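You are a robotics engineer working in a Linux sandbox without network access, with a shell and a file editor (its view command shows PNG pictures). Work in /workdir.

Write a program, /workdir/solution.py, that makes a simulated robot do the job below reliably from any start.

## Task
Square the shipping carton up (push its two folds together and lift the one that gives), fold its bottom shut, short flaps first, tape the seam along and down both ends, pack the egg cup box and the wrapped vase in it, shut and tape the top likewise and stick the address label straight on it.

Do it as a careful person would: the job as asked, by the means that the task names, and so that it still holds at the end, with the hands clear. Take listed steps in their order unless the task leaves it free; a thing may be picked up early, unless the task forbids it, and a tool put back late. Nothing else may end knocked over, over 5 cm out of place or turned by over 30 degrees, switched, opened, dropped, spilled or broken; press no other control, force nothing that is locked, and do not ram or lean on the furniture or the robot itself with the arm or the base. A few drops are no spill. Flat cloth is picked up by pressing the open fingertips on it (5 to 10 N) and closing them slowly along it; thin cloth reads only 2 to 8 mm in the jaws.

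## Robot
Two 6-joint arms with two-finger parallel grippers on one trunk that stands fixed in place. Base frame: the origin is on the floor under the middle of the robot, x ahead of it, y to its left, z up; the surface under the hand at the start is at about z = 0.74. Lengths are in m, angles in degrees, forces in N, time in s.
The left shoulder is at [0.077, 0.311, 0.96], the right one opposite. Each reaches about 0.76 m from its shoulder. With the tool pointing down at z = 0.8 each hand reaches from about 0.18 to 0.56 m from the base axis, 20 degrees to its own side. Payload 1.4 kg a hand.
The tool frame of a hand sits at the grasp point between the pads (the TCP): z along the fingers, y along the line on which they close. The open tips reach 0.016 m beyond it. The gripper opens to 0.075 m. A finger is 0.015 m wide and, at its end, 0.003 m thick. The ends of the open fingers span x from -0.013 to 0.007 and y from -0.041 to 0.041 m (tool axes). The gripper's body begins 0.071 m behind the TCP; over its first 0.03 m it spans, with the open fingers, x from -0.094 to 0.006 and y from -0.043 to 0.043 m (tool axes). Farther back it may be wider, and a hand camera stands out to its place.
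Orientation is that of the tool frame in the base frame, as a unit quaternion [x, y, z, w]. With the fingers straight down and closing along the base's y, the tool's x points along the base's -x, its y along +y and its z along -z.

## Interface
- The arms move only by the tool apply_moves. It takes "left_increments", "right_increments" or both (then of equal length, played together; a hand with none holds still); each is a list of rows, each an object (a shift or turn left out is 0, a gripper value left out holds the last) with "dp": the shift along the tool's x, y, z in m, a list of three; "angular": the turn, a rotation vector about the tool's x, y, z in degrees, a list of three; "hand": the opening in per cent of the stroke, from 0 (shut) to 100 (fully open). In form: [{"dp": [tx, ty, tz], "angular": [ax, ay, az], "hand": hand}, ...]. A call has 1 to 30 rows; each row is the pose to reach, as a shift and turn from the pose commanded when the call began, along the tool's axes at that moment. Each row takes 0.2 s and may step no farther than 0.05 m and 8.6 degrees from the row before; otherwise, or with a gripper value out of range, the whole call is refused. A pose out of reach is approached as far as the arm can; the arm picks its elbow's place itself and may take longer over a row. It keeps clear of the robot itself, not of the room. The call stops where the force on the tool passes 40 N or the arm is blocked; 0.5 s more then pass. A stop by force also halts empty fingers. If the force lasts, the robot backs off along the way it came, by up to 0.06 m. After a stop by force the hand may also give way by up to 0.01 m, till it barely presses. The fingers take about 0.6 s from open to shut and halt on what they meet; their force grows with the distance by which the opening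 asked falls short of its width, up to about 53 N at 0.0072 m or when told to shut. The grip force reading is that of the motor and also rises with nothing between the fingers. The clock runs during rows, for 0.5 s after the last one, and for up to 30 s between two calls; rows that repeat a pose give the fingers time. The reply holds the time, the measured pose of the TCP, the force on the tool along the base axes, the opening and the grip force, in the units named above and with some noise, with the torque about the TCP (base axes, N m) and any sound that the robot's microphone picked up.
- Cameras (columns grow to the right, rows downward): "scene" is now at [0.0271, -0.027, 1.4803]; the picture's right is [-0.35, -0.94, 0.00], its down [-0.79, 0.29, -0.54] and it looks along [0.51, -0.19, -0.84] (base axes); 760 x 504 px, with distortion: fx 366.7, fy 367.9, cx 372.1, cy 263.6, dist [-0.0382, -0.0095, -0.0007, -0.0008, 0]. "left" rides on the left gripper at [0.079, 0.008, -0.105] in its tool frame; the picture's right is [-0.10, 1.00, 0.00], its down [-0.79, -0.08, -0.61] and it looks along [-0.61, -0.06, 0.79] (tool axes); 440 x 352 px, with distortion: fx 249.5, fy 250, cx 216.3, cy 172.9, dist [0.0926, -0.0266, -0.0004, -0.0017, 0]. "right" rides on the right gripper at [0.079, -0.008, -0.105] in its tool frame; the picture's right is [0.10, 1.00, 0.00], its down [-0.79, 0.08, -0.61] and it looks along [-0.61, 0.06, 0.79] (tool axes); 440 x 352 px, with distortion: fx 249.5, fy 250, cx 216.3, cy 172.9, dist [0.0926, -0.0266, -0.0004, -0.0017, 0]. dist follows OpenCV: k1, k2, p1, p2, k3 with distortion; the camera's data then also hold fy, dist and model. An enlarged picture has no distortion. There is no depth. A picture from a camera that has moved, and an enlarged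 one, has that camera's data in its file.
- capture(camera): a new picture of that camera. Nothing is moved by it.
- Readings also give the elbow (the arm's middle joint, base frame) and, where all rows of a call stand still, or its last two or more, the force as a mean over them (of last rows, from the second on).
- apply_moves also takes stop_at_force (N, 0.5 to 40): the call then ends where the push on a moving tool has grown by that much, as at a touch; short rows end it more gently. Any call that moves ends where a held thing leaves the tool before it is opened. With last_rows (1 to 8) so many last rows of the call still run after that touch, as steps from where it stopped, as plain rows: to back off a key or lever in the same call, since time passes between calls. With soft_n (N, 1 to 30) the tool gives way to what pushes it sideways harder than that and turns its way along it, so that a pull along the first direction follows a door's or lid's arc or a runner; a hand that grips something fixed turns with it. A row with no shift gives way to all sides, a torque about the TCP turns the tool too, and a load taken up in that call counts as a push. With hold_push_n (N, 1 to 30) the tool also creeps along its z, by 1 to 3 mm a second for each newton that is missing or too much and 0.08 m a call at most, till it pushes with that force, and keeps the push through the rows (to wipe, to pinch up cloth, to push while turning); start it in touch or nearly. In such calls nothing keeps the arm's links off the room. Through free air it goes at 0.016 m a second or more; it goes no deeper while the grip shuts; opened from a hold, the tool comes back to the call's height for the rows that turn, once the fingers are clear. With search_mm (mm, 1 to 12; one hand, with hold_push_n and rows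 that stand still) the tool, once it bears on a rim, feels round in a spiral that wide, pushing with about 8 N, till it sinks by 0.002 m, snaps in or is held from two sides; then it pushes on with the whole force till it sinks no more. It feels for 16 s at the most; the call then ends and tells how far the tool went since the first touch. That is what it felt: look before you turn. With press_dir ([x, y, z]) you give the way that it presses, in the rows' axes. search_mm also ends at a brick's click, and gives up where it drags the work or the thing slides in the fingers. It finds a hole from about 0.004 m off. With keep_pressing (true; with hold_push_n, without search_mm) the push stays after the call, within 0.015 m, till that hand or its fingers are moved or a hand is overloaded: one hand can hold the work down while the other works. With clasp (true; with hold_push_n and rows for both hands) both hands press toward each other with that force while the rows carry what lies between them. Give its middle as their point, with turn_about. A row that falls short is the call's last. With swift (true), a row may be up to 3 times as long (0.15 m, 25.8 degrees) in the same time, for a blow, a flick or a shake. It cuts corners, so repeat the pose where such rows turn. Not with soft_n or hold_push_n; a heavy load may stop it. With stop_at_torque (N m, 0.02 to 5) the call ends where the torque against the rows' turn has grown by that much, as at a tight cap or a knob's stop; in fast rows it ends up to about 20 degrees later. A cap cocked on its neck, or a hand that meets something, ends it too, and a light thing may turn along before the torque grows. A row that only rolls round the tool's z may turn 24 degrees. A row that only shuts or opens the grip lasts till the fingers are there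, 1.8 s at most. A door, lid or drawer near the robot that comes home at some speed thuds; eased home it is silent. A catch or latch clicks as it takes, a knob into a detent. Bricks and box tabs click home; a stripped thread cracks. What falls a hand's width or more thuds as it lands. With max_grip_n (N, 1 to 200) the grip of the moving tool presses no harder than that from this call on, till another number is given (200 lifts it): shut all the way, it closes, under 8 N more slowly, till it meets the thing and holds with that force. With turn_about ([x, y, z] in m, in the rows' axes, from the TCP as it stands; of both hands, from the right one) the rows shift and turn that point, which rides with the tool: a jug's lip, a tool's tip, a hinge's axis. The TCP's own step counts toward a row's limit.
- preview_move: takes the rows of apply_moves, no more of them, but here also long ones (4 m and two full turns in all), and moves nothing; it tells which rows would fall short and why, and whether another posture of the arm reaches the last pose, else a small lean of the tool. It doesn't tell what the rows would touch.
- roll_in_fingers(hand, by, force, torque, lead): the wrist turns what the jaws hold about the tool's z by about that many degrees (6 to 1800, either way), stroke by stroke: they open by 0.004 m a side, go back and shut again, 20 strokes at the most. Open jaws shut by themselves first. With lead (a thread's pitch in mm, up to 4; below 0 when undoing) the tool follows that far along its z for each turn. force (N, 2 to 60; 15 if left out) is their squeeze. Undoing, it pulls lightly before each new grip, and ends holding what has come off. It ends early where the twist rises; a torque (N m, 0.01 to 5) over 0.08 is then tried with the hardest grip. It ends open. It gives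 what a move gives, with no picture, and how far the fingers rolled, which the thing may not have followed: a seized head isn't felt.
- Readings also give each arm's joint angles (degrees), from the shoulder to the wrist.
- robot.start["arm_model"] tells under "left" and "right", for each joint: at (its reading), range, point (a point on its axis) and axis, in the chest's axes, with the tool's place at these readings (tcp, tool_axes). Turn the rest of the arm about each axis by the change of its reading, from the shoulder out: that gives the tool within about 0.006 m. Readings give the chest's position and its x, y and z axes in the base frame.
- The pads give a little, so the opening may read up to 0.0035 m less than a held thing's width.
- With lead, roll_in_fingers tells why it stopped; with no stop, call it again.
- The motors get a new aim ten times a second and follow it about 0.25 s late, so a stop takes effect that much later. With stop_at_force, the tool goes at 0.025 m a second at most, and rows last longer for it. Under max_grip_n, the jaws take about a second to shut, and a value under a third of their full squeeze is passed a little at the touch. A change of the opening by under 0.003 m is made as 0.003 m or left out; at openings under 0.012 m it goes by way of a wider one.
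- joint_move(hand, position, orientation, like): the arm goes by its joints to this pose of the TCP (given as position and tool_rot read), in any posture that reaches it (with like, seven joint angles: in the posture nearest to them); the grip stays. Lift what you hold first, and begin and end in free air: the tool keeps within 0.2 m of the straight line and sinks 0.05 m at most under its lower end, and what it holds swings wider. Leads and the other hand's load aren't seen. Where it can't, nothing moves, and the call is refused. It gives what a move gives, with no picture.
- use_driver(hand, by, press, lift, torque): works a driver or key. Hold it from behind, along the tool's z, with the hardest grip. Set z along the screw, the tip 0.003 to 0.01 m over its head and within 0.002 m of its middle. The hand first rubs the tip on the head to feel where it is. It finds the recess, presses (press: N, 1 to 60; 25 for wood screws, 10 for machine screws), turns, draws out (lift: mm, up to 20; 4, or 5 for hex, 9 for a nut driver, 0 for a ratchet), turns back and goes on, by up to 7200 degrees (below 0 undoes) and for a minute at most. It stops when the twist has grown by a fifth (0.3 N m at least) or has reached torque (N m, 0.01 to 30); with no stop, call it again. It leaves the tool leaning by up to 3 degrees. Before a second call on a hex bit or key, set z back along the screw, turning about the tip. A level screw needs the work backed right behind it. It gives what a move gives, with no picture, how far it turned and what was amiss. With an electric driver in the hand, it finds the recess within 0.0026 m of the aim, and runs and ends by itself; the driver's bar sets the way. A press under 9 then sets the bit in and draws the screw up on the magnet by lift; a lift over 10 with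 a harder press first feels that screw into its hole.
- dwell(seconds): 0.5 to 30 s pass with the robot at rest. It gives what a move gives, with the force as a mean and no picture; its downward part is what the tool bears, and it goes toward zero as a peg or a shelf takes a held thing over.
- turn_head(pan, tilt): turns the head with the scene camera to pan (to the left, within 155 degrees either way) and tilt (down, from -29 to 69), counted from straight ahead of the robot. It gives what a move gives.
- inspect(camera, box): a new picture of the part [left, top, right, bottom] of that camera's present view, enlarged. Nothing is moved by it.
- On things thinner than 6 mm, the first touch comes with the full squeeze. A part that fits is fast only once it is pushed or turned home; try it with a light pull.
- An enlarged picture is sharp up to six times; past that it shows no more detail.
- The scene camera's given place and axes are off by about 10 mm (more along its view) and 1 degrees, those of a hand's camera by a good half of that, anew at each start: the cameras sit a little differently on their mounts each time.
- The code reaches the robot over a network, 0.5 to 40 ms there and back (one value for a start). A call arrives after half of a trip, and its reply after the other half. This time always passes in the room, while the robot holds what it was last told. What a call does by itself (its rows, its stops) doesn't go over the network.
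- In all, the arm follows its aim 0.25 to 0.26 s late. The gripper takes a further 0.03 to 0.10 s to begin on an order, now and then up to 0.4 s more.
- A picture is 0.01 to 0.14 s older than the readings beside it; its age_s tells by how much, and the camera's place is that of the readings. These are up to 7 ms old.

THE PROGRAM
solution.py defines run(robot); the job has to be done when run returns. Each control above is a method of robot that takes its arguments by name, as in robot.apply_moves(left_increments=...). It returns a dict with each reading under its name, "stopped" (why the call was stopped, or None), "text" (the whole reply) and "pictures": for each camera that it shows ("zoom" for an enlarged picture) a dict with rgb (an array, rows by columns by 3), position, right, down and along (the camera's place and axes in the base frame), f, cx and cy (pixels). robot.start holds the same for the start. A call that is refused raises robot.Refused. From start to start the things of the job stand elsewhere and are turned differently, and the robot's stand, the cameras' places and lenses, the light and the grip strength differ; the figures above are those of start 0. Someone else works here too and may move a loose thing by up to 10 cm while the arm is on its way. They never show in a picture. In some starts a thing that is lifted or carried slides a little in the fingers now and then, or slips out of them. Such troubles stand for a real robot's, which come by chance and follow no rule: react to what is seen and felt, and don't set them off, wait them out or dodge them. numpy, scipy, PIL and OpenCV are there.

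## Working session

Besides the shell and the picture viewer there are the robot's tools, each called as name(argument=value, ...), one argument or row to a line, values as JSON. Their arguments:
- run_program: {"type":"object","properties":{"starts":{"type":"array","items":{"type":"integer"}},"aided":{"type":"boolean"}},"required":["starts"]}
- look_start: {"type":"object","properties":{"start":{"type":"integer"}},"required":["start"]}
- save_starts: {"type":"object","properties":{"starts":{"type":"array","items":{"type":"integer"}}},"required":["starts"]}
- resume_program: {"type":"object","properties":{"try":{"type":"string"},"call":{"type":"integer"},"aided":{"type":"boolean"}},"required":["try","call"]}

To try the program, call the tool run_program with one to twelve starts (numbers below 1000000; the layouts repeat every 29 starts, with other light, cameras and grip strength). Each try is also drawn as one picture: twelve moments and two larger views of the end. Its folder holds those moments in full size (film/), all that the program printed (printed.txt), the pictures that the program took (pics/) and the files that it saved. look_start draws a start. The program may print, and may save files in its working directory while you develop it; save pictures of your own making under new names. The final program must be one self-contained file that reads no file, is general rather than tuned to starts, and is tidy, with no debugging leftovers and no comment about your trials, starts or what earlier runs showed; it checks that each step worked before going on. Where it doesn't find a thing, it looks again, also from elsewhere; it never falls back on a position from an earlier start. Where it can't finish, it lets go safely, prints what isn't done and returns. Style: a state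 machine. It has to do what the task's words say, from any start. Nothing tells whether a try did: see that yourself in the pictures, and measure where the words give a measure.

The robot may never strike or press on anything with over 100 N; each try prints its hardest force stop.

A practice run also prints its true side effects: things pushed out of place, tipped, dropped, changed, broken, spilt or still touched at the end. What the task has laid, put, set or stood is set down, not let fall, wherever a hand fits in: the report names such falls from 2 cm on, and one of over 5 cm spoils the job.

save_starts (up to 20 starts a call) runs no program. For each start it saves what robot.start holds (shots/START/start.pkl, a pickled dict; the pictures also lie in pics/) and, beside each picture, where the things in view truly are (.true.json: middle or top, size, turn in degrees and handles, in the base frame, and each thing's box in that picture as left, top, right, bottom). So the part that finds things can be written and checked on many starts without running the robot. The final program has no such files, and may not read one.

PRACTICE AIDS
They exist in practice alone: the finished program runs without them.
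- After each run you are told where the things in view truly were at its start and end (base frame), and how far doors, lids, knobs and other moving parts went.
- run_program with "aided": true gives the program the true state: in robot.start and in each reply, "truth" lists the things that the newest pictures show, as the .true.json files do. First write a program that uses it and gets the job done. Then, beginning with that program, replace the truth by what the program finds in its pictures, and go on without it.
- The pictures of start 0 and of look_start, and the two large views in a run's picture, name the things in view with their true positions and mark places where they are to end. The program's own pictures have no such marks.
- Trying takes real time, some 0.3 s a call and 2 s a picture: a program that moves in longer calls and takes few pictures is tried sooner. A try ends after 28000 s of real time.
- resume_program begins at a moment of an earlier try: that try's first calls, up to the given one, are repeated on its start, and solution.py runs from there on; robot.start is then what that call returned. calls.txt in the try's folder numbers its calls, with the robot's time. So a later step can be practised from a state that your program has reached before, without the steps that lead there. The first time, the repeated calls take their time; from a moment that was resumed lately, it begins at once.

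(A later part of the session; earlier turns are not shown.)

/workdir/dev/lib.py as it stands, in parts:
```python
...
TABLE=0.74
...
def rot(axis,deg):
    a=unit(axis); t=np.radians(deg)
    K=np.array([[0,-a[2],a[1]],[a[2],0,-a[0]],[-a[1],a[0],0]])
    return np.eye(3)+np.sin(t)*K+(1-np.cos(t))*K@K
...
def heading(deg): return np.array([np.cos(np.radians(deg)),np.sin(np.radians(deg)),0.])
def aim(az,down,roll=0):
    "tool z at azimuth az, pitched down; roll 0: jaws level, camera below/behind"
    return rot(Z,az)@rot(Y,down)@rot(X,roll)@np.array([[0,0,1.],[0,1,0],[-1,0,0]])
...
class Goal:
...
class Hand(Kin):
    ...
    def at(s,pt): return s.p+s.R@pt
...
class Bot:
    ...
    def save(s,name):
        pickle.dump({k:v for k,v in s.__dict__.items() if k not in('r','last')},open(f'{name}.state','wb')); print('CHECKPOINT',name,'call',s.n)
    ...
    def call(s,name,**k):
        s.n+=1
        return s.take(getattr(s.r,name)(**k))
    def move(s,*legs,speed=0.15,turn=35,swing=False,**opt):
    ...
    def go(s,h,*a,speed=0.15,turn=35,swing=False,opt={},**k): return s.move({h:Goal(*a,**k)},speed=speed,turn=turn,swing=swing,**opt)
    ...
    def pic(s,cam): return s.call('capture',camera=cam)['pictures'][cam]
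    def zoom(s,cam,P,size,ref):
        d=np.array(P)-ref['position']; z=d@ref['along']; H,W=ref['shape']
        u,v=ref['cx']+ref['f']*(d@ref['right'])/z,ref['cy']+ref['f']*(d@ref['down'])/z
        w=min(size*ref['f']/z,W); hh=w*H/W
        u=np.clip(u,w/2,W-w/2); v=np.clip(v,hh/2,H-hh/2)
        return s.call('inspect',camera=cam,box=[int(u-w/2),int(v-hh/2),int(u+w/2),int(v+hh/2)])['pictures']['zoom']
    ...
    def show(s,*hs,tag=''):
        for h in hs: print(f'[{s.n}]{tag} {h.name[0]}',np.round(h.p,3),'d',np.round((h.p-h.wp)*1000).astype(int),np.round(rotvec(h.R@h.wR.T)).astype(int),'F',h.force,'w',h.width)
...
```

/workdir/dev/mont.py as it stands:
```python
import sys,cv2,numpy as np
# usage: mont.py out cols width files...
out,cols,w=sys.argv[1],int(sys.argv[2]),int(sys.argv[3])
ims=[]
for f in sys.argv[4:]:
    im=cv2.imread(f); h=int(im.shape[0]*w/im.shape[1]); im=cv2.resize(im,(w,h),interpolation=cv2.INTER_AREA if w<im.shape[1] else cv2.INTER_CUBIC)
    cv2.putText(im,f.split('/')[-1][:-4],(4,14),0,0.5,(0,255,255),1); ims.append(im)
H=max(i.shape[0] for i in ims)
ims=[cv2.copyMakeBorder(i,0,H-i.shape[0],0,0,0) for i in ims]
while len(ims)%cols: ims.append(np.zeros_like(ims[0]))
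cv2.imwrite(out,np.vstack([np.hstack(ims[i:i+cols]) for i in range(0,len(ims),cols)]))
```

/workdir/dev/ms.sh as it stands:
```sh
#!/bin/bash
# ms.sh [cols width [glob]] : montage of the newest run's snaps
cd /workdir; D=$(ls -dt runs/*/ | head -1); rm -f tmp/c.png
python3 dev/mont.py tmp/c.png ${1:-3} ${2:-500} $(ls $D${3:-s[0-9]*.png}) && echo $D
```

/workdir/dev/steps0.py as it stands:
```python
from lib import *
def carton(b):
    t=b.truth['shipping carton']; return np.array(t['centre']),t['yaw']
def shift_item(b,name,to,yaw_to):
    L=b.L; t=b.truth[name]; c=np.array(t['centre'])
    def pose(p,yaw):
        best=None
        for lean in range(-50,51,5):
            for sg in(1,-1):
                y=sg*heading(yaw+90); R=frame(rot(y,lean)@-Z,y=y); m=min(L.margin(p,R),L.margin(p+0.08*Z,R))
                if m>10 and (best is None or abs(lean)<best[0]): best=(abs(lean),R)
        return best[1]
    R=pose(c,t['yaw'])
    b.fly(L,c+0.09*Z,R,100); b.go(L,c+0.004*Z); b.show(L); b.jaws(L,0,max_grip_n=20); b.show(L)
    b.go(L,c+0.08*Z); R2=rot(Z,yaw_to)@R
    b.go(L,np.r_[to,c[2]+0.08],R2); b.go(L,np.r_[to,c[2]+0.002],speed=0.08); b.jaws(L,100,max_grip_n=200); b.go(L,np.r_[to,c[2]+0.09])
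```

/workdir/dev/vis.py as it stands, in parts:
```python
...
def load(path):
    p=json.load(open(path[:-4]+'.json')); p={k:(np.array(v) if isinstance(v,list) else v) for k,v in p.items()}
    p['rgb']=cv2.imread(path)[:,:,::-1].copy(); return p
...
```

```bash
cd /workdir; ls runs/012_start0; cat runs/012_start0/printed.txt | head -60; bash dev/ms.sh 3 500; python3 -c "
import json
for t in json.load(open('shots/0/pics/000_scene.true.json'))['things']: print(t)
"
```

```text
calls.txt
film
film.png
pics
printed.txt
s028_push.png
s029_r.png
s031_a10.png
s033_a25.png
s035_a45.png
s037_a70.png
s039_a90.png
s041_rel.png
solution.py
sq.state
[25] l [0.414 0.288 0.756] d [-5  1 -2] [0 0 0] F [-0.3 -0.1  0.8] w 0.0
[25] r [ 0.399 -0.13   0.754] d [-4 -3 -2] [-1  1 -1] F [0.2 0.  1.8] w 0.0
[26] l [0.414 0.261 0.756] d [-4  1 -2] [0 0 0] F [-2.9  2.6  1.2] w 0.0
[26] r [ 0.406 -0.1    0.757] d [2 3 1] [ 0 -1  0] F [-2.1 -2.1  1.5] w 0.0
[27] l [0.415 0.26  0.756] d [-3  0 -2] [0 0 0] F [-1.9  5.4  1.9] w 0.0
[27] r [ 0.407 -0.098  0.758] d [4 4 2] [ 1 -1  0] F [-2.7 -5.   0.1] w 0.0
[30] r [ 0.402 -0.098  0.775] d [-1 -1 -4] [0 1 0] F [-0.5 -5.  -1. ] w 0.0
2.0 (array([0.414, 0.151, 0.746]), -95.0)
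[32] r [ 0.401 -0.095  0.801] d [ -3 -13 -10] [-2  1  0] F [-0.3 -6.  -1. ] w 0.0
2.0 (array([0.413, 0.151, 0.754]), -95.0)
[34] r [ 0.396 -0.083  0.824] d [-10 -35 -19] [-8  3 -1] F [ -0.8 -10.5   0.1] w 0.0
2.0 (array([0.413, 0.159, 0.76 ]), -96.0)
[36] r [ 0.4   -0.059  0.855] d [ -7 -59 -12] [-12   3  -2] F [ -2.9 -14.9   3.5] w 0.0
2.0 (array([0.416, 0.176, 0.769]), -96.0)
[38] r [ 0.397 -0.041  0.856] d [-12 -82 -18] [-17   5  -2] F [ -4.5 -18.9   4.5] w 0.0
2.0 (array([0.416, 0.191, 0.769]), -97.0)
CHECKPOINT sq call 39
2.0
runs/012_start0/
{'name': 'shipping carton', 'centre': [0.418, -0.008, 0.742], 'size': [0.2, 0.106, 0.004], 'yaw': -100.0, 'tilt': 0, 'foot_top_z': [0.74, 0.743]}
{'name': 'egg cup box', 'centre': [0.435, 0.176, 0.763], 'size': [0.1, 0.054, 0.046], 'yaw': -57.0, 'tilt': 0, 'foot_top_z': [0.74, 0.786], 'box': [189, 295, 249, 352]}
{'name': 'shipping carton inside', 'top': [0.372, 0.001, 0.813], 'size': [0.188, 0.128], 'yaw': -100.0}
{'name': 'wrapped vase', 'centre': [0.605, 0.137, 0.762], 'size': [0.125, 0.046, 0.044], 'yaw': 7.0, 'tilt': 0, 'foot_top_z': [0.74, 0.784], 'box': [211, 231, 244, 281]}
{'name': 'address label', 'centre': [0.317, -0.351, 0.815], 'size': [0.076, 0.114, 0.0], 'yaw': -76.0, 'tilt': 0, 'foot_top_z': [0.814, 0.816], 'box': [444, 252, 508, 310]}
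{'name': 'shipping carton back bottom flap', 'centre': [0.305, -0.129, 0.751], 'handles': [[0.273, -0.156, 0.751]], 'moves': 'turns', 'axis': [-0.18, -0.98, 0.0], 'pivot': [0.341, -0.136, 0.751], 'now': 0.0, 'shut_open': [90.0, 0.0], 'box': [330, 309, 427, 356]}
{'name': 'shipping carton back wall', 'centre': [0.393, -0.146, 0.751], 'moves': 'turns', 'axis': [-0.98, 0.18, 0.0], 'pivot': [0.375, -0.244, 0.749], 'now': 178.0, 'shut_open': [90.0, 0.0], 'box': [322, 269, 421, 325]}
{'name': 'shipping carton front bottom flap', 'centre': [0.331, 0.008, 0.742], 'handles': [[0.31, 0.045, 0.742]], 'moves': 'turns', 'axis': [0.18, 0.98, 0.0], 'pivot': [0.366, 0.002, 0.742], 'now': 0.0, 'shut_open': [90.0, 0.0], 'box': [265, 325, 361, 370]}
{'name': 'shipping carton left bottom flap', 'centre': [0.34, 0.037, 0.748], 'handles': [[0.309, 0.02, 0.749]], 'moves': 'turns', 'axis': [-0.18, -0.98, 0.03], 'pivot': [0.375, 0.031, 0.748], 'now': 0.0, 'shut_open': [90.0, 0.0], 'box': [263, 323, 331, 367]}
{'name': 'shipping carton back top flap', 'centre': [0.48, -0.162, 0.751], 'handles': [[0.507, -0.167, 0.751]], 'moves': 'turns', 'axis': [0.18, 0.98, 0.0], 'pivot': [0.445, -0.155, 0.751], 'now': 0.0, 'shut_open': [90.0, 0.0], 'box': [321, 251, 396, 281]}
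{'name': 'label feeder', 'centre': [0.342, -0.344, 0.777], 'size': [0.12, 0.118, 0.075], 'yaw': -76.0, 'tilt': 0, 'foot_top_z': [0.74, 0.815], 'box': [425, 241, 503, 317]}
{'name': 'shipping carton left wall', 'centre': [0.424, 0.022, 0.748], 'moves': 'turns', 'axis': [-0.98, 0.18, 0.0], 'pivot': [0.411, -0.047, 0.749], 'now': 2.0, 'shut_open': [90.0, 0.0], 'box': [261, 283, 328, 334]}
{'name': 'shipping carton front top flap', 'centre': [0.506, -0.024, 0.742], 'handles': [[0.532, -0.029, 0.742]], 'moves': 'turns', 'axis': [-0.18, -0.98, 0.0], 'pivot': [0.471, -0.018, 0.742], 'now': 0.0, 'shut_open': [90.0, 0.0], 'box': [263, 257, 324, 281]}
{'name': 'shipping carton left top flap', 'centre': [0.507, 0.006, 0.748], 'handles': [[0.534, 0.001, 0.748]], 'moves': 'turns', 'axis': [0.18, 0.98, -0.03], 'pivot': [0.472, 0.013, 0.748], 'now': 0.0, 'shut_open': [90.0, 0.0], 'box': [262, 257, 322, 292]}
{'name': 'red tape gun', 'centre': [0.593, -0.413, 0.769], 'size': [0.307, 0.125, 0.058], 'yaw': 114.0, 'tilt': 0, 'foot_top_z': [0.74, 0.798], 'handles': [[0.647, -0.492, 0.769]], 'box': [398, 186, 457, 226]}
```

View /workdir/tmp/c.png

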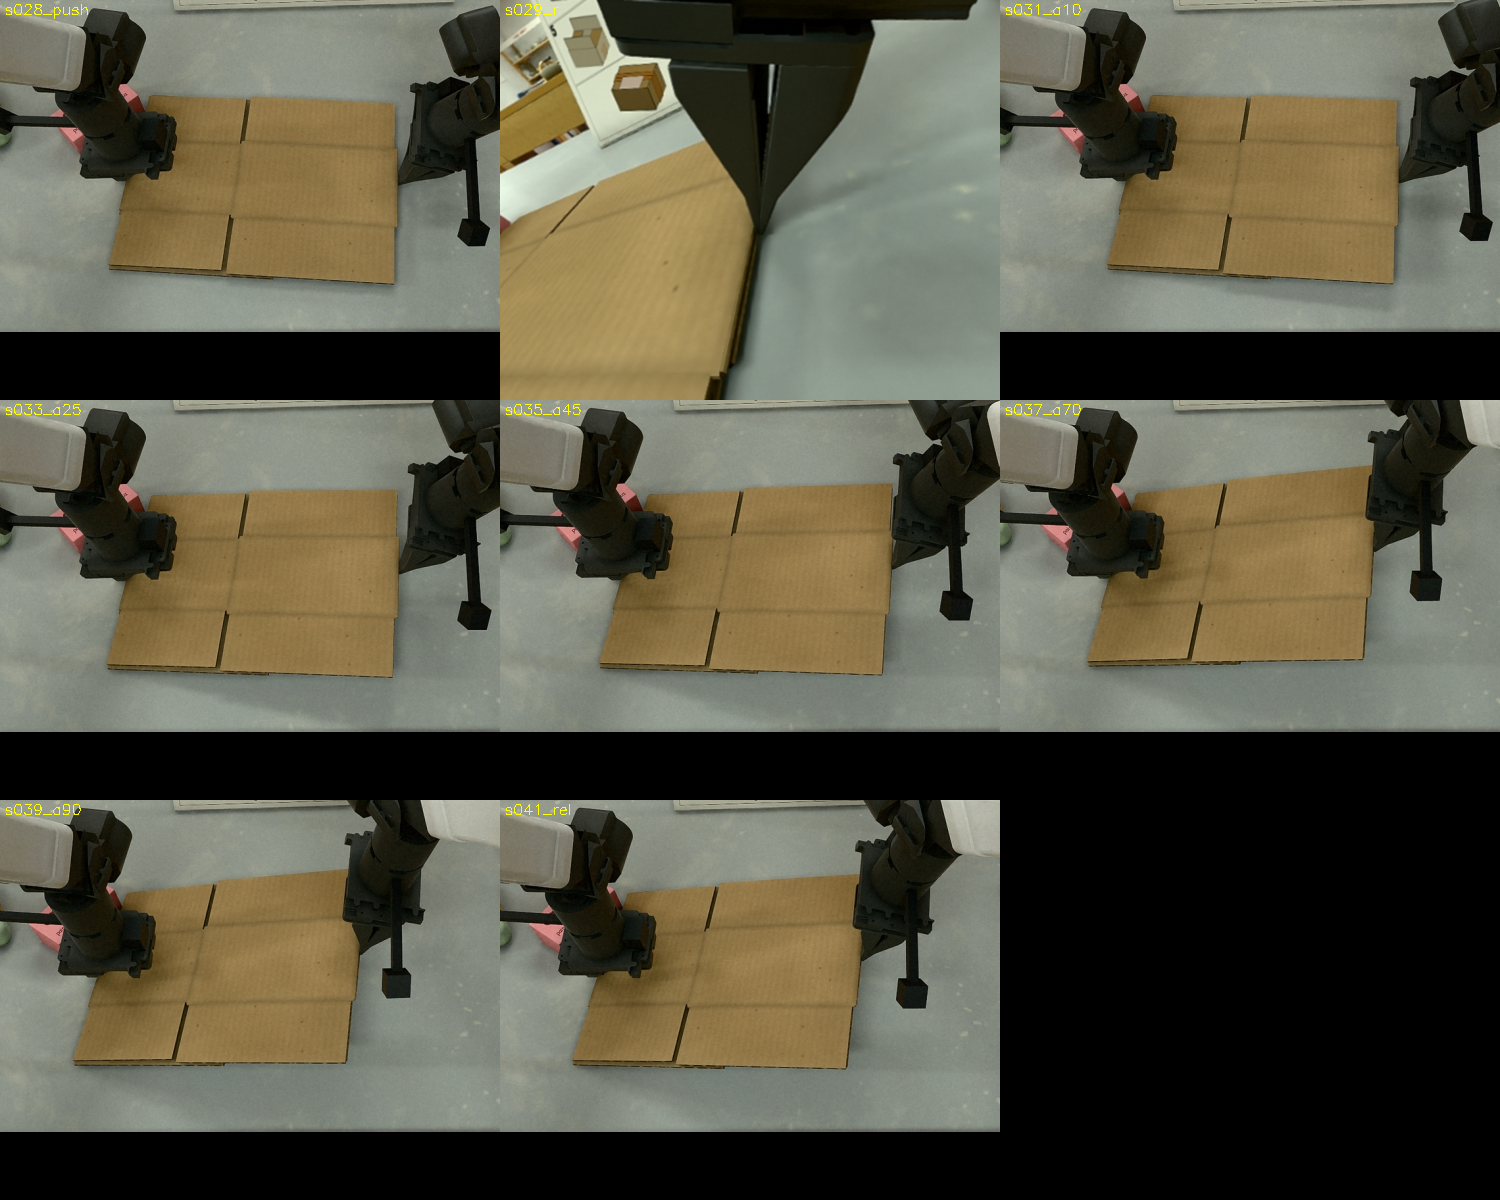

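```bash
cd /workdir; cat >> dev/lib.py <<'E'
def _hzoom(s,name,cam,P,size):
    import cv2
    p=s.pic(cam); ref={k:v for k,v in p.items() if k!='rgb'}; ref['shape']=p['rgb'].shape[:2]
    p=s.zoom(cam,P,size,ref); cv2.imwrite(f's{s.n:03d}_{name}.png',p['rgb'][::-1,::-1,::-1]); return p
Bot.hzoom=_hzoom
E
cat > dev/exp.py <<'E'
from lib import *
from steps0 import *
def run(robot):
    b=Bot(robot,'/workdir/runs/011_start0/dragged.state'); L,R=b.L,b.R
    c,yaw=carton(b); ex=heading(yaw); c[2]=TABLE; c1=c+0.07*ex+0.05*Z; ey=heading(yaw+90)
    A=c-0.103*ex; B=c+0.1*ex; C=c+0.243*ex
    ML=aim(-75,58,-80); MR=aim(75,62,80)
    b.move({L:Goal(A-0.03*ex+0.06*Z,ML,at=TIP),R:Goal(C+0.025*ex+0.04*Z,MR,at=TIP)},swing=True)
    b.move({L:Goal(A-0.025*ex+0.002*Z,at=TIP),R:Goal(C+0.025*ex+0.002*Z,at=TIP)},{L:Goal(at=TIP,push=-2*Z),R:Goal(at=TIP,push=-1.5*Z)},speed=0.04); b.show(L,R)
    b.move({L:Goal(A-0.003*ex+0.002*Z,at=TIP,push=-2*Z+2*ex),R:Goal(C+0.002*Z,at=TIP,push=-2*Z-2*ex)},speed=0.04); b.show(L,R)
    b.hzoom('A','left',A-0.03*ey,0.1); b.hzoom('C','right',C-0.03*ey,0.1)
    for f in(6,12,18,24,30):
        b.move({L:Goal(at=TIP,push=-2*Z+f*ex),R:Goal(at=TIP,push=-f*ex)},speed=0.04); b.show(L,R)
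        print(f,b.truth['shipping carton left wall']['now'],carton(b))
    b.hzoom('A','left',A-0.03*ey,0.1); b.hzoom('C','right',C-0.03*ey,0.1)
    for a,r,f in((3,0.14,28),(7,0.14,28),(14,0.14,20)):
        b.move({L:Goal(at=TIP,push=-2*Z+f*ex),R:Goal(B+r*(np.cos(np.radians(a))*ex+np.sin(np.radians(a))*Z),at=TIP,push=-f*ex)},speed=0.05); b.show(R)
        b.snap('a%d'%a,c1,0.6); print(b.truth['shipping carton left wall']['now'],carton(b))
E
python3 dev/dry.py
```

```text
dry ok
```

resume_program(
  try="011_start0",
  call=23,
  aided=true,
)

```text
start 0: the program ran to its end; ended at 56 s after 22 calls; force stops 0; side effects: none; picture: runs/013_start0/film.png
truly, at the start (base frame, m): shipping carton middle [0.418, -0.008, 0.742], turned -100.0 degrees; egg cup box middle [0.435, 0.176, 0.763], turned -57.0 degrees; shipping carton inside top [0.372, 0.001, 0.813], turned -100.0 degrees; wrapped vase middle [0.605, 0.137, 0.762], turned 7.0 degrees; address label middle [0.317, -0.351, 0.815], turned -76.0 degrees; shipping carton back bottom flap middle [0.305, -0.129, 0.751], turned to 0.0 degrees (shut 90.0, open 0.0); shipping carton back wall middle [0.393, -0.146, 0.751], turned to 178.0 degrees (shut 90.0, open 0.0); shipping carton front bottom flap middle [0.331, 0.008, 0.742], turned to 0.0 degrees (shut 90.0, open 0.0); shipping carton left bottom flap middle [0.34, 0.037, 0.748], turned to 0.0 degrees (shut 90.0, open 0.0); shipping carton back top flap middle [0.48, -0.162, 0.751], turned to 0.0 degrees (shut 90.0, open 0.0); label feeder middle [0.342, -0.344, 0.777], turned -76.0 degrees; shipping carton left wall middle [0.424, 0.022, 0.748], turned to 2.0 degrees (shut 90.0, open 0.0); shipping carton front top flap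 middle [0.506, -0.024, 0.742], turned to 0.0 degrees (shut 90.0, open 0.0); shipping carton left top flap middle [0.507, 0.006, 0.748], turned to 0.0 degrees (shut 90.0, open 0.0); red tape gun middle [0.593, -0.413, 0.769], turned 114.0 degrees
truly, at the end (base frame, m): shipping carton middle [0.443, 0.227, 0.742], turned -104.0 degrees; egg cup box middle [0.513, 0.349, 0.763], turned -9.0 degrees; shipping carton inside top [0.397, 0.238, 0.813], turned -104.0 degrees; wrapped vase middle [0.514, 0.459, 0.762], turned 31.0 degrees; address label middle [0.317, -0.351, 0.815], turned -76.0 degrees; shipping carton front bottom flap middle [0.357, 0.248, 0.742], turned to 0.1 degrees (shut 90.0, open 0.0); shipping carton back bottom flap middle [0.323, 0.112, 0.75], turned to 0.1 degrees (shut 90.0, open 0.0); shipping carton left bottom flap middle [0.368, 0.276, 0.748], turned to 0.0 degrees (shut 90.0, open 0.0); shipping carton back wall middle [0.409, 0.091, 0.751], turned to 178.0 degrees (shut 90.0, open 0.0); shipping carton left wall middle [0.45, 0.256, 0.748], turned to 2.0 degrees (shut 90.0, open 0.0); shipping carton right wall middle [0.402, 0.061, 0.744], turned to 2.0 degrees (shut 90.0, open 0.0); shipping carton right bottom flap middle [0.319, 0.082, 0.744], turned to -0.0 degrees (shut 90.0, open 0.0); shipping carton right top flap middle [0.484, 0.041, 0.744], turned to -0.0 degrees (shut 90.0, open 0.0); shipping carton back top flap middle [0.495, 0.069, 0.75], turned to 0.1 degrees (shut 90.0, open 0.0); shipping carton front top flap middle [0.529, 0.205, 0.742], turned to 0.2 degrees (shut 90.0, open 0.0); shipping carton left top flap middle [0.533, 0.235, 0.748], turned to -0.1 degrees (shut 90.0, open 0.0)
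truly, parts that move: shipping carton back bottom flap turns from 90 (shut) to 0 (open) degrees: 0 at the start, 0 to 0.1 on the way, 0.1 at the end; shipping carton back wall turns from 90 (shut) to 0 (open) degrees: 178 at the start, 178 to 178 on the way, 178 at the end; shipping carton front bottom flap turns from 90 (shut) to 0 (open) degrees: 0 at the start, 0 to 0.1 on the way, 0.1 at the end; shipping carton left bottom flap turns from 90 (shut) to 0 (open) degrees: 0 at the start, 0 to 0 on the way, 0 at the end; shipping carton back top flap turns from 90 (shut) to 0 (open) degrees: 0 at the start, 0 to 0.1 on the way, 0.1 at the end; shipping carton left wall turns from 90 (shut) to 0 (open) degrees: 2 at the start, 2 to 2 on the way, 2 at the end; shipping carton front top flap turns from 90 (shut) to 0 (open) degrees: 0 at the start, 0 to 0.2 on the way, 0.2 at the end; shipping carton left top flap turns from 90 (shut) to 0 (open) degrees: 0 at the start, -0.1 to 0 on the way, -0.1 at the end
[25] l [0.412 0.283 0.765] d [-4 -1  9] [-1  0  1] F [-2.9  1.2  7.8] w 0.0
[25] r [ 0.4   -0.13   0.754] d [-3 -3 -2] [ 0  0 -1] F [0.6 0.1 0.9] w 0.0
[26] l [0.411 0.258 0.758] d [-5 -5  3] [-1  1  0] F [-0.1  2.8  2.2] w 0.0
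[26] r [ 0.406 -0.1    0.757] d [3 3 1] [ 1 -1  0] F [-2.5 -2.3  1.7] w 0.0
[31] l [0.411 0.257 0.758] d [-4 -6  2] [-1  1  0] F [0.3 6.5 3.6] w 0.0
[31] r [ 0.407 -0.098  0.758] d [4 4 2] [ 1 -1  0] F [-2.7 -6.7 -0.2] w 0.0
6 2.0 (array([0.414, 0.151, 0.742]), -93.0)
[32] l [0.411 0.255 0.758] d [-5 -7  3] [-1  1  0] F [ 1.3 11.7  2.9] w 0.0
[32] r [ 0.408 -0.096  0.759] d [4 6 3] [ 1 -1  0] F [ -1.8 -12.7   0.5] w 0.0
12 2.0 (array([0.414, 0.151, 0.742]), -93.0)
[33] l [0.41  0.253 0.759] d [-6 -9  3] [-2  1  0] F [ 1.4 17.   4.7] w 0.0
[33] r [ 0.407 -0.095  0.76 ] d [3 7 4] [ 1 -1  1] F [ -2.3 -18.5   0.1] w 0.0
18 2.0 (array([0.415, 0.151, 0.742]), -93.0)
[34] l [0.409 0.252 0.759] d [ -6 -10   4] [-2  1  0] F [ 1.  21.6  4.8] w 0.0
[34] r [ 0.406 -0.094  0.761] d [3 8 4] [ 2 -1  1] F [ -0.9 -23.2   0.2] w 0.0
24 2.0 (array([0.415, 0.151, 0.742]), -93.0)
[35] l [0.409 0.25  0.76 ] d [ -6 -12   5] [-3  1  0] F [ 1.  28.7  8.5] w 0.0
[35] r [ 0.406 -0.092  0.761] d [ 2 10  5] [ 2 -1  1] F [ -1.7 -28.4  -0.1] w 0.0
30 2.0 (array([0.415, 0.151, 0.742]), -93.0)
[40] r [0.402 0.015 0.831] d [ -2 114  70] [26 -4 12] F [ 0.4  0.2 -1. ] w 0.0
2.0 (array([0.443, 0.227, 0.742]), -104.0)
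[42] r [0.4   0.014 0.843] d [ -3 112  72] [26 -4 12] F [ 0.5  0.2 -0.6] w 0.0
2.0 (array([0.443, 0.227, 0.742]), -104.0)
[44] r [ 0.404 -0.008  0.839] d [ 0 87 51] [20 -2  8] F [ 0.1  0.1 -1.2] w 0.0
2.0 (array([0.443, 0.227, 0.742]), -104.0)
```

```bash
cd /workdir; bash dev/ms.sh 3 500
```

```text
runs/013_start0/
```

View /workdir/tmp/c.png

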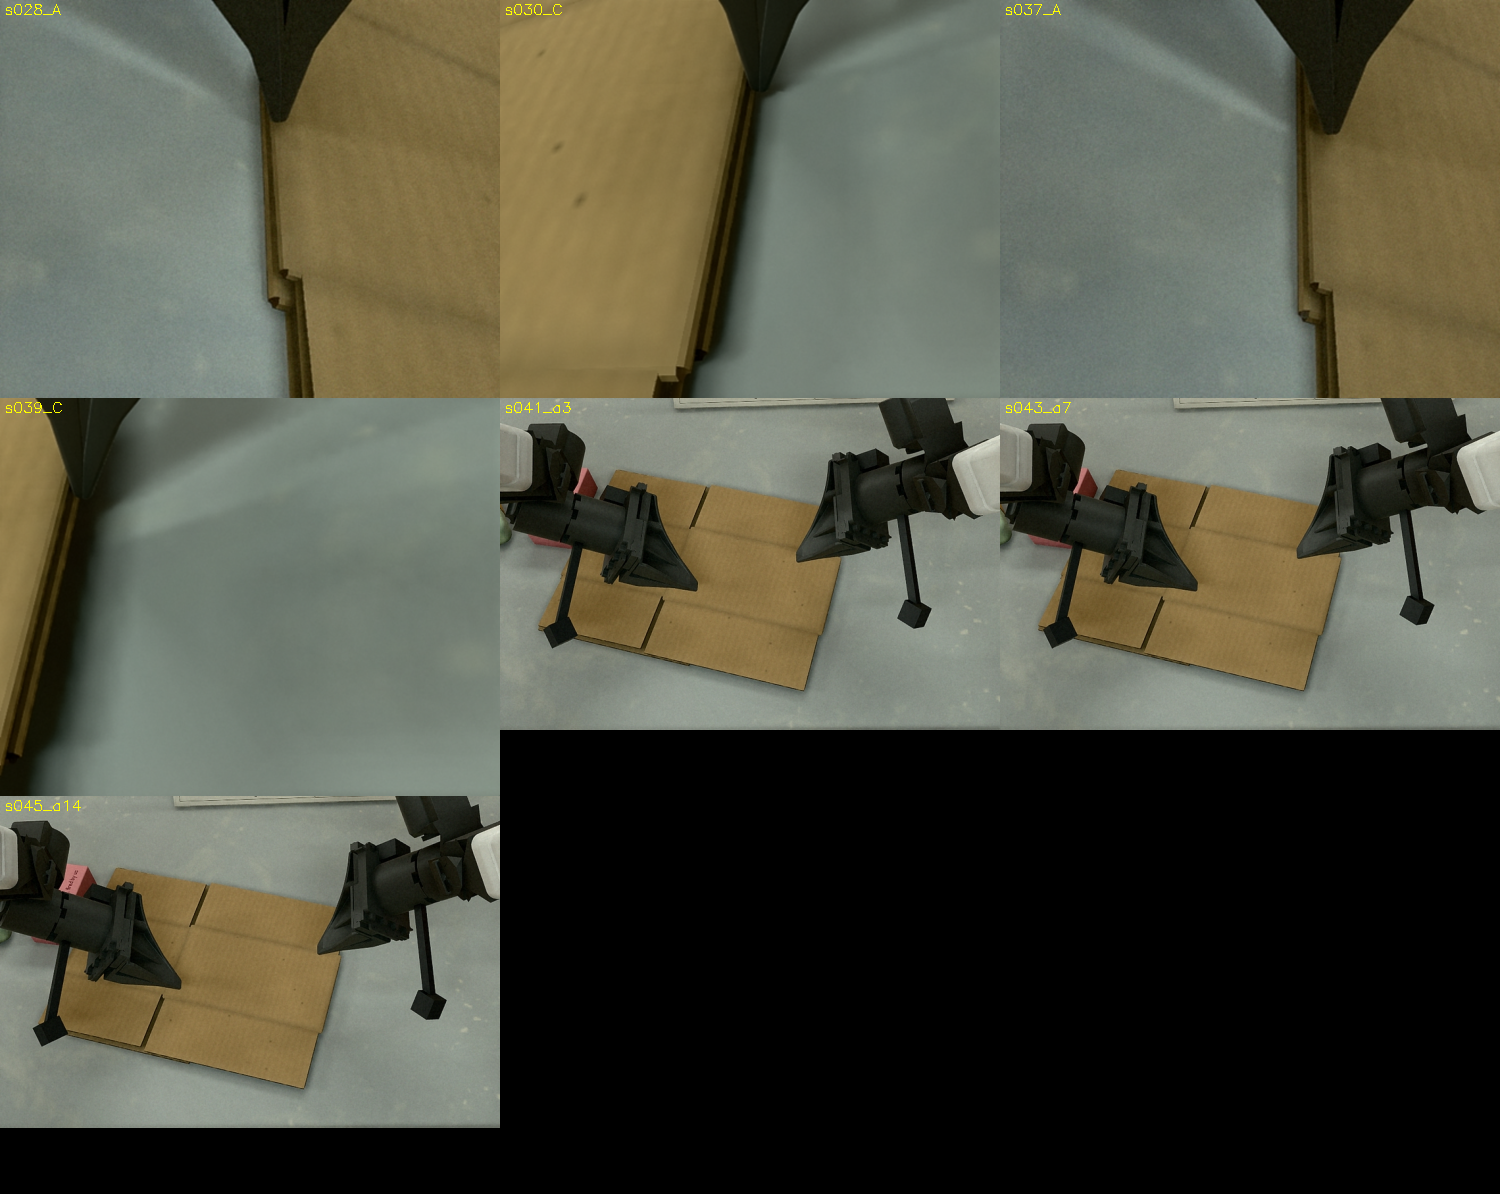

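```bash
cd /workdir; cat > dev/exp.py <<'E'
from lib import *
from steps0 import *
def run(robot):
    b=Bot(robot,'/workdir/runs/011_start0/dragged.state'); L,R=b.L,b.R
    c,yaw=carton(b); ex=heading(yaw); c[2]=TABLE; c1=c+0.07*ex+0.05*Z; ey=heading(yaw+90)
    A=c-0.103*ex; B=c+0.1*ex; C=c+0.243*ex
    ML=rot(ey,-8)@aim(yaw+90,80,0); MR=aim(75,62,80)
    b.move({L:Goal(A-0.015*ex+0.06*Z,ML,at=TIP),R:Goal(C+0.025*ex+0.04*Z,MR,at=TIP)},swing=True)
    b.move({L:Goal(A-0.012*ex+0.002*Z,at=TIP),R:Goal(C+0.025*ex+0.002*Z,at=TIP)},{L:Goal(at=TIP,push=-4*Z),R:Goal(at=TIP,push=-1.5*Z)},speed=0.04); b.show(L,R)
    b.move({L:Goal(A-0.003*ex+0.002*Z,at=TIP,push=-4*Z+2*ex),R:Goal(C+0.002*Z,at=TIP,push=-2*Z-2*ex)},speed=0.04); b.show(L,R)
    f=8
    b.move({L:Goal(at=TIP,push=-8*Z+f*ex),R:Goal(at=TIP,push=-f*ex)},speed=0.04)
    b.go(R,C+0.025*Z,at=TIP,push=-f*ex); b.show(L,R)
    b.hzoom('A','left',A-0.03*ey,0.1); b.hzoom('C','right',C-0.03*ey+0.02*Z,0.1)
    for f in(12,16,20,24,28):
        b.move({L:Goal(at=TIP,push=-8*Z+f*ex),R:Goal(at=TIP,push=-f*ex+0.07*f*Z)},speed=0.04); b.show(L,R)
        a=b.truth['shipping carton left wall']['now']; print(f,a,carton(b))
        if a>4: break
    b.hzoom('A','left',A-0.03*ey,0.1); b.hzoom('C','right',C-0.03*ey+0.02*Z,0.1)
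    b.snap('a%d'%a,c1,0.6); print(b.truth['shipping carton left wall']['now'],carton(b))
E
python3 dev/dry.py
```

```text
dry ok
```

resume_program(
  try="011_start0",
  call=23,
  aided=true,
)

```text
start 0: the program ran to its end; ended at 54 s after 19 calls; force stops 0; side effects: pot carton back is still touched; pot carton left is still touched; picture: runs/014_start0/film.png
truly, at the start (base frame, m): shipping carton middle [0.418, -0.008, 0.742], turned -100.0 degrees; egg cup box middle [0.435, 0.176, 0.763], turned -57.0 degrees; shipping carton inside top [0.372, 0.001, 0.813], turned -100.0 degrees; wrapped vase middle [0.605, 0.137, 0.762], turned 7.0 degrees; address label middle [0.317, -0.351, 0.815], turned -76.0 degrees; shipping carton back bottom flap middle [0.305, -0.129, 0.751], turned to 0.0 degrees (shut 90.0, open 0.0); shipping carton back wall middle [0.393, -0.146, 0.751], turned to 178.0 degrees (shut 90.0, open 0.0); shipping carton front bottom flap middle [0.331, 0.008, 0.742], turned to 0.0 degrees (shut 90.0, open 0.0); shipping carton left bottom flap middle [0.34, 0.037, 0.748], turned to 0.0 degrees (shut 90.0, open 0.0); shipping carton back top flap middle [0.48, -0.162, 0.751], turned to 0.0 degrees (shut 90.0, open 0.0); label feeder middle [0.342, -0.344, 0.777], turned -76.0 degrees; shipping carton left wall middle [0.424, 0.022, 0.748], turned to 2.0 degrees (shut 90.0, open 0.0); shipping carton front top flap middle [0.506, -0.024, 0.742], turned to 0.0 degrees (shut 90.0, open 0.0); shipping carton left top flap middle [0.507, 0.006, 0.748], turned to 0.0 degrees (shut 90.0, open 0.0); red tape gun middle [0.593, -0.413, 0.769], turned 114.0 degrees
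truly, at the end (base frame, m): shipping carton middle [0.42, 0.163, 0.748], turned -95.0 degrees; egg cup box middle [0.502, 0.305, 0.763], turned -40.0 degrees; shipping carton inside top [0.374, 0.171, 0.82], turned -95.0 degrees; wrapped vase middle [0.514, 0.459, 0.762], turned 31.0 degrees; address label middle [0.317, -0.351, 0.815], turned -76.0 degrees; shipping carton left wall middle [0.423, 0.194, 0.754], turned to 3.6 degrees (shut 90.0, open 0.0); shipping carton right wall middle [0.407, -0.006, 0.763], turned to 3.6 degrees (shut 90.0, open 0.0); shipping carton left bottom flap middle [0.338, 0.201, 0.754], turned to 0.0 degrees (shut 90.0, open 0.0); shipping carton back wall middle [0.409, 0.025, 0.769], turned to 176.4 degrees (shut 90.0, open 0.0); shipping carton right bottom flap middle [0.322, 0.001, 0.763], turned to 0.0 degrees (shut 90.0, open 0.0); shipping carton front bottom flap middle [0.332, 0.17, 0.748], turned to 0.1 degrees (shut 90.0, open 0.0); shipping carton left top flap middle [0.507, 0.187, 0.755], turned to -0.1 degrees (shut 90.0, open 0.0); shipping carton back top flap middle [0.498, 0.018, 0.769], turned to 0.0 degrees (shut 90.0, open 0.0); shipping carton back bottom flap middle [0.321, 0.032, 0.769], turned to 0.0 degrees (shut 90.0, open 0.0); shipping carton front top flap middle [0.509, 0.156, 0.748], turned to 0.1 degrees (shut 90.0, open 0.0); label feeder middle [0.342, -0.344, 0.777], turned -76.0 degrees
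truly, parts that move: shipping carton back bottom flap turns from 90 (shut) to 0 (open) degrees: 0 at the start, 0 to 0 on the way, 0 at the end; shipping carton back wall turns from 90 (shut) to 0 (open) degrees: 178 at the start, 176.4 to 178 on the way, 176.4 at the end; shipping carton front bottom flap turns from 90 (shut) to 0 (open) degrees: 0 at the start, 0 to 0.1 on the way, 0.1 at the end; shipping carton left bottom flap turns from 90 (shut) to 0 (open) degrees: 0 at the start, 0 to 0 on the way, 0 at the end; shipping carton back top flap turns from 90 (shut) to 0 (open) degrees: 0 at the start, 0 to 0 on the way, 0 at the end; shipping carton left wall turns from 90 (shut) to 0 (open) degrees: 2 at the start, 2 to 3.6 on the way, 3.6 at the end; shipping carton front top flap turns from 90 (shut) to 0 (open) degrees: 0 at the start, 0 to 0.1 on the way, 0.1 at the end; shipping carton left top flap turns from 90 (shut) to 0 (open) degrees: 0 at the start, -0.1 to 0 on the way, -0.1 at the end
[25] l [0.409 0.267 0.755] d [-7  2 -3] [0 1 1] F [-0.3  1.2  4. ] w 0.0
[25] r [ 0.399 -0.13   0.754] d [-4 -3 -2] [ 0  1 -1] F [ 0.5 -0.2  1.4] w 0.0
[26] l [0.409 0.266 0.755] d [-6 10 -3] [1 1 1] F [-1.1  5.1  9. ] w 0.0
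[26] r [ 0.406 -0.098  0.758] d [3 4 1] [1 0 0] F [-1.8 -1.5  1.3] w 0.0
[28] l [0.408 0.264 0.755] d [-6  8 -3] [1 1 0] F [ 0.4 10.9 10.4] w 0.0
[28] r [ 0.409 -0.086  0.783] d [ 5 16  4] [ 3 -1  1] F [-1.3 -4.1 -0.8] w 0.0
[33] l [0.408 0.263 0.755] d [-7  7 -3] [1 1 0] F [ 0.5 15.5 10.7] w 0.0
[33] r [ 0.408 -0.085  0.785] d [ 4 17  6] [ 3 -1  1] F [-0.8 -7.2 -1.5] w 0.0
12 2.0 (array([0.42 , 0.163, 0.748]), -95.0)
[34] l [0.408 0.262 0.755] d [-7  6 -3] [1 1 0] F [ 0.3 20.5  9.9] w 0.0
[34] r [ 0.408 -0.084  0.786] d [ 4 18  7] [ 3 -1  1] F [  0.2 -12.6  -2.1] w 0.0
16 2.0 (array([0.42 , 0.163, 0.749]), -95.0)
[35] l [0.408 0.261 0.755] d [-7  5 -3] [1 1 0] F [-0.4 23.1 10.3] w 0.0
[35] r [ 0.407 -0.083  0.787] d [ 3 19  8] [ 3 -1  1] F [ -0.2 -15.4  -0.7] w 0.0
20 2.0 (array([0.42 , 0.163, 0.749]), -95.0)
[36] l [0.408 0.26  0.755] d [-7  4 -3] [0 1 0] F [-0.5 26.4 11.1] w 0.0
[36] r [ 0.407 -0.082  0.788] d [ 3 20  9] [ 4 -1  1] F [ -0.5 -19.6   0. ] w 0.0
24 2.0 (array([0.42 , 0.163, 0.749]), -95.0)
[37] l [0.408 0.259 0.755] d [-7  3 -2] [0 1 0] F [-0.6 30.9  9.9] w 0.0
[37] r [ 0.406 -0.081  0.789] d [ 3 21 10] [ 4 -1  1] F [ -0.5 -23.3  -0.6] w 0.0
28 2.1 (array([0.42 , 0.163, 0.749]), -95.0)
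3.3 (array([0.42 , 0.163, 0.748]), -95.0)
```

```bash
cd /workdir; bash dev/ms.sh 3 440
```

```text
runs/014_start0/
```

View /workdir/tmp/c.png

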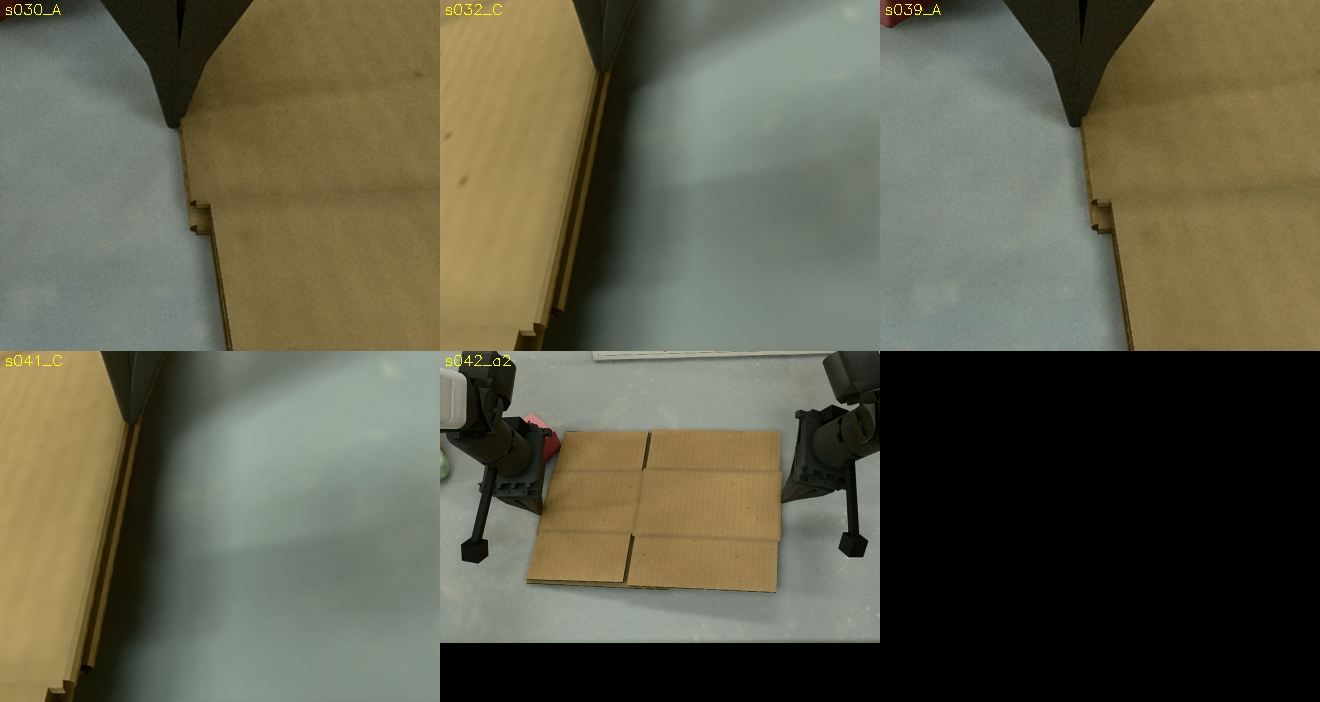

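```bash
cd /workdir
cat > dev/exp.py <<'E'
from lib import *
from steps0 import *
def run(robot):
    b=Bot(robot,'/workdir/runs/011_start0/dragged.state'); L,R=b.L,b.R
    c,yaw=carton(b); ex=heading(yaw); c[2]=TABLE; c1=c+0.07*ex+0.05*Z; ey=heading(yaw+90)
    A=c-0.103*ex; B=c+0.1*ex; C=c+0.243*ex
    th=lambda:b.truth['shipping carton left wall']['now']
    ML=rot(ey,-14)@aim(yaw+90,80,0); MR=aim(75,58,80)
    b.move({L:Goal(A-0.015*ex+0.06*Z,ML,at=TIP),R:Goal(C+0.025*ex+0.04*Z,MR,at=TIP)},swing=True)
    b.move({L:Goal(A-0.012*ex+0.002*Z,at=TIP),R:Goal(C+0.025*ex+0.002*Z,at=TIP)},{L:Goal(at=TIP,push=-4*Z),R:Goal(at=TIP,push=-1.5*Z)},speed=0.04)
    b.move({L:Goal(at=TIP,push=-10*Z+2*ex),R:Goal(C+0.002*Z,at=TIP,push=-2*Z-4*ex)},speed=0.04)
    f=8
    b.move({L:Goal(at=TIP,push=-12*Z+0.6*f*ex),R:Goal(at=TIP,push=-f*ex)},speed=0.04)
    C=R.at(TIP); B=C-0.143*ex
    b.go(R,C+0.02*Z,at=TIP,push=-f*ex); b.show(L,R)
    for f in(14,18,22,25,28,31):
        b.move({L:Goal(at=TIP,push=-12*Z+0.6*f*ex),R:Goal(at=TIP,push=-f*ex+0.05*f*Z)},speed=0.04); a0=th()
        b.call('dwell',seconds=1.5); print(f,a0,th(),L.force,R.force,R.at(TIP)-C)
        if th()>6: break
    b.hzoom('A','left',A-0.03*ey,0.1); b.hzoom('C','right',R.at(TIP)-0.03*ey,0.1)
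    b.snap('a',c1,0.6)
    for a,r,f in((25,0.14,10),(45,0.14,4),(70,0.14,2),(90,0.14,1)):
        if a<th(): continue
        d=np.cos(np.radians(a))*ex+np.sin(np.radians(a))*Z
        b.move({L:Goal(at=TIP,push=-8*Z+0.6*f*ex),R:Goal(B+r*d,at=TIP,push=-f*d-ex)},speed=0.05)
        b.snap('a%d'%a,c1,0.6); print(a,th(),R.force,R.at(TIP)-C,carton(b))
    b.save('sq')
    b.go(R,B+0.05*ex+0.15*Z,at=TIP,speed=0.04); b.snap('rel',c1,0.6); print(th())
    b.call('dwell',seconds=10); print(th())
E
python3 dev/dry.py
```

```text
dry ok
```

resume_program(
  try="011_start0",
  call=23,
  aided=true,
)

```text
start 0: the program ran to its end; ended at 87 s after 33 calls; force stops 1, the hardest at 40 N; side effects: none; picture: runs/015_start0/film.png
truly, at the start (base frame, m): shipping carton middle [0.418, -0.008, 0.742], turned -100.0 degrees; egg cup box middle [0.435, 0.176, 0.763], turned -57.0 degrees; shipping carton inside top [0.372, 0.001, 0.813], turned -100.0 degrees; wrapped vase middle [0.605, 0.137, 0.762], turned 7.0 degrees; address label middle [0.317, -0.351, 0.815], turned -76.0 degrees; shipping carton back bottom flap middle [0.305, -0.129, 0.751], turned to 0.0 degrees (shut 90.0, open 0.0); shipping carton back wall middle [0.393, -0.146, 0.751], turned to 178.0 degrees (shut 90.0, open 0.0); shipping carton front bottom flap middle [0.331, 0.008, 0.742], turned to 0.0 degrees (shut 90.0, open 0.0); shipping carton left bottom flap middle [0.34, 0.037, 0.748], turned to 0.0 degrees (shut 90.0, open 0.0); shipping carton back top flap middle [0.48, -0.162, 0.751], turned to 0.0 degrees (shut 90.0, open 0.0); label feeder middle [0.342, -0.344, 0.777], turned -76.0 degrees; shipping carton left wall middle [0.424, 0.022, 0.748], turned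 to 2.0 degrees (shut 90.0, open 0.0); shipping carton front top flap middle [0.506, -0.024, 0.742], turned to 0.0 degrees (shut 90.0, open 0.0); shipping carton left top flap middle [0.507, 0.006, 0.748], turned to 0.0 degrees (shut 90.0, open 0.0); red tape gun middle [0.593, -0.413, 0.769], turned 114.0 degrees
truly, at the end (base frame, m): shipping carton middle [0.412, 0.103, 0.742], turned -88.0 degrees; egg cup box middle [0.504, 0.304, 0.763], turned -39.0 degrees; shipping carton inside top [0.365, 0.101, 0.813], turned -88.0 degrees; wrapped vase middle [0.514, 0.459, 0.762], turned 31.0 degrees; address label middle [0.317, -0.351, 0.815], turned -76.0 degrees; shipping carton left wall middle [0.411, 0.133, 0.748], turned to 2.0 degrees (shut 90.0, open 0.0); shipping carton back wall middle [0.416, -0.037, 0.751], turned to 178.0 degrees (shut 90.0, open 0.0); shipping carton left bottom flap middle [0.326, 0.13, 0.748], turned to 0.0 degrees (shut 90.0, open 0.0); shipping carton left top flap middle [0.496, 0.135, 0.748], turned to -0.1 degrees (shut 90.0, open 0.0); shipping carton back bottom flap middle [0.327, -0.04, 0.751], turned to 0.0 degrees (shut 90.0, open 0.0); shipping carton back top flap middle [0.505, -0.035, 0.751], turned to 0.0 degrees (shut 90.0, open 0.0); shipping carton front bottom flap middle [0.323, 0.1, 0.742], turned to 0.1 degrees (shut 90.0, open 0.0); shipping carton front top flap middle [0.501, 0.105, 0.742], turned to 0.1 degrees (shut 90.0, open 0.0); label feeder middle [0.342, -0.344, 0.777], turned -76.0 degrees; leaflet middle [0.8, 0.016, 0.873], turned -88.0 degrees
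truly, parts that move: shipping carton back bottom flap turns from 90 (shut) to 0 (open) degrees: 0 at the start, 0 to 0 on the way, 0 at the end; shipping carton back wall turns from 90 (shut) to 0 (open) degrees: 178 at the start, 178 to 178 on the way, 178 at the end; shipping carton front bottom flap turns from 90 (shut) to 0 (open) degrees: 0 at the start, 0 to 0.1 on the way, 0.1 at the end; shipping carton left bottom flap turns from 90 (shut) to 0 (open) degrees: 0 at the start, 0 to 0 on the way, 0 at the end; shipping carton back top flap turns from 90 (shut) to 0 (open) degrees: 0 at the start, 0 to 0 on the way, 0 at the end; shipping carton left wall turns from 90 (shut) to 0 (open) degrees: 2 at the start, 2 to 2 on the way, 2 at the end; shipping carton front top flap turns from 90 (shut) to 0 (open) degrees: 0 at the start, 0 to 0.1 on the way, 0.1 at the end; shipping carton left top flap turns from 90 (shut) to 0 (open) degrees: 0 at the start, -0.1 to 0 on the way, -0.1 at the end
[28] l [0.408 0.267 0.754] d [-8  1 -3] [0 1 1] F [ 0.   4.2 12.9] w 0.0
[28] r [ 0.42  -0.034  0.815] d [ 7 38 21] [ 8 -3  3] F [-0.1 -0.7 -0.3] w 0.0
14 2.0 2.0 [ 0.5  9.  14.4] [ 0.1  0.2 -1.4] [-0.0024  0.0567  0.0526]
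18 2.0 2.0 [-0.9 11.5 14. ] [-0.8 -0.5 -1. ] [-0.0037  0.0721  0.066 ]
22 2.0 2.0 [-1. 13. 15.] [-0.9 -1.1 -1.7] [-0.0074  0.0872  0.0776]
25 2.0 2.0 [-0.8 15.3 14.1] [ 0.9  0.4 -1.7] [-0.0099  0.0982  0.0889]
28 2.0 2.0 [-1.2 -1.2  1.2] [0.1 0.1 0.7] [-0.0142  0.1079  0.0974]
31 2.0 2.0 [-0.4  0.   1. ] [ 0.   0.2 -0.9] [-0.0204  0.1145  0.1011]
25 2.0 [ 0.3  1.3 -1.2] [-0.0165  0.0488  0.047 ] (array([0.412, 0.103, 0.742]), -88.0)
45 2.0 [ 0.4  0.1 -1.8] [-0.0094  0.0478  0.0733] (array([0.412, 0.103, 0.742]), -88.0)
70 2.0 [-2.9 -1.  -0.3] [-0.0044  0.0926  0.1119] (array([0.412, 0.103, 0.742]), -88.0)
90 2.0 [-2.9 -1.2 -0.8] [-0.0019  0.1409  0.122 ] (array([0.412, 0.103, 0.742]), -88.0)
CHECKPOINT sq call 53
2.0
2.0
```

```bash
cd /workdir; bash dev/ms.sh 4 380
```

```text
runs/015_start0/
```

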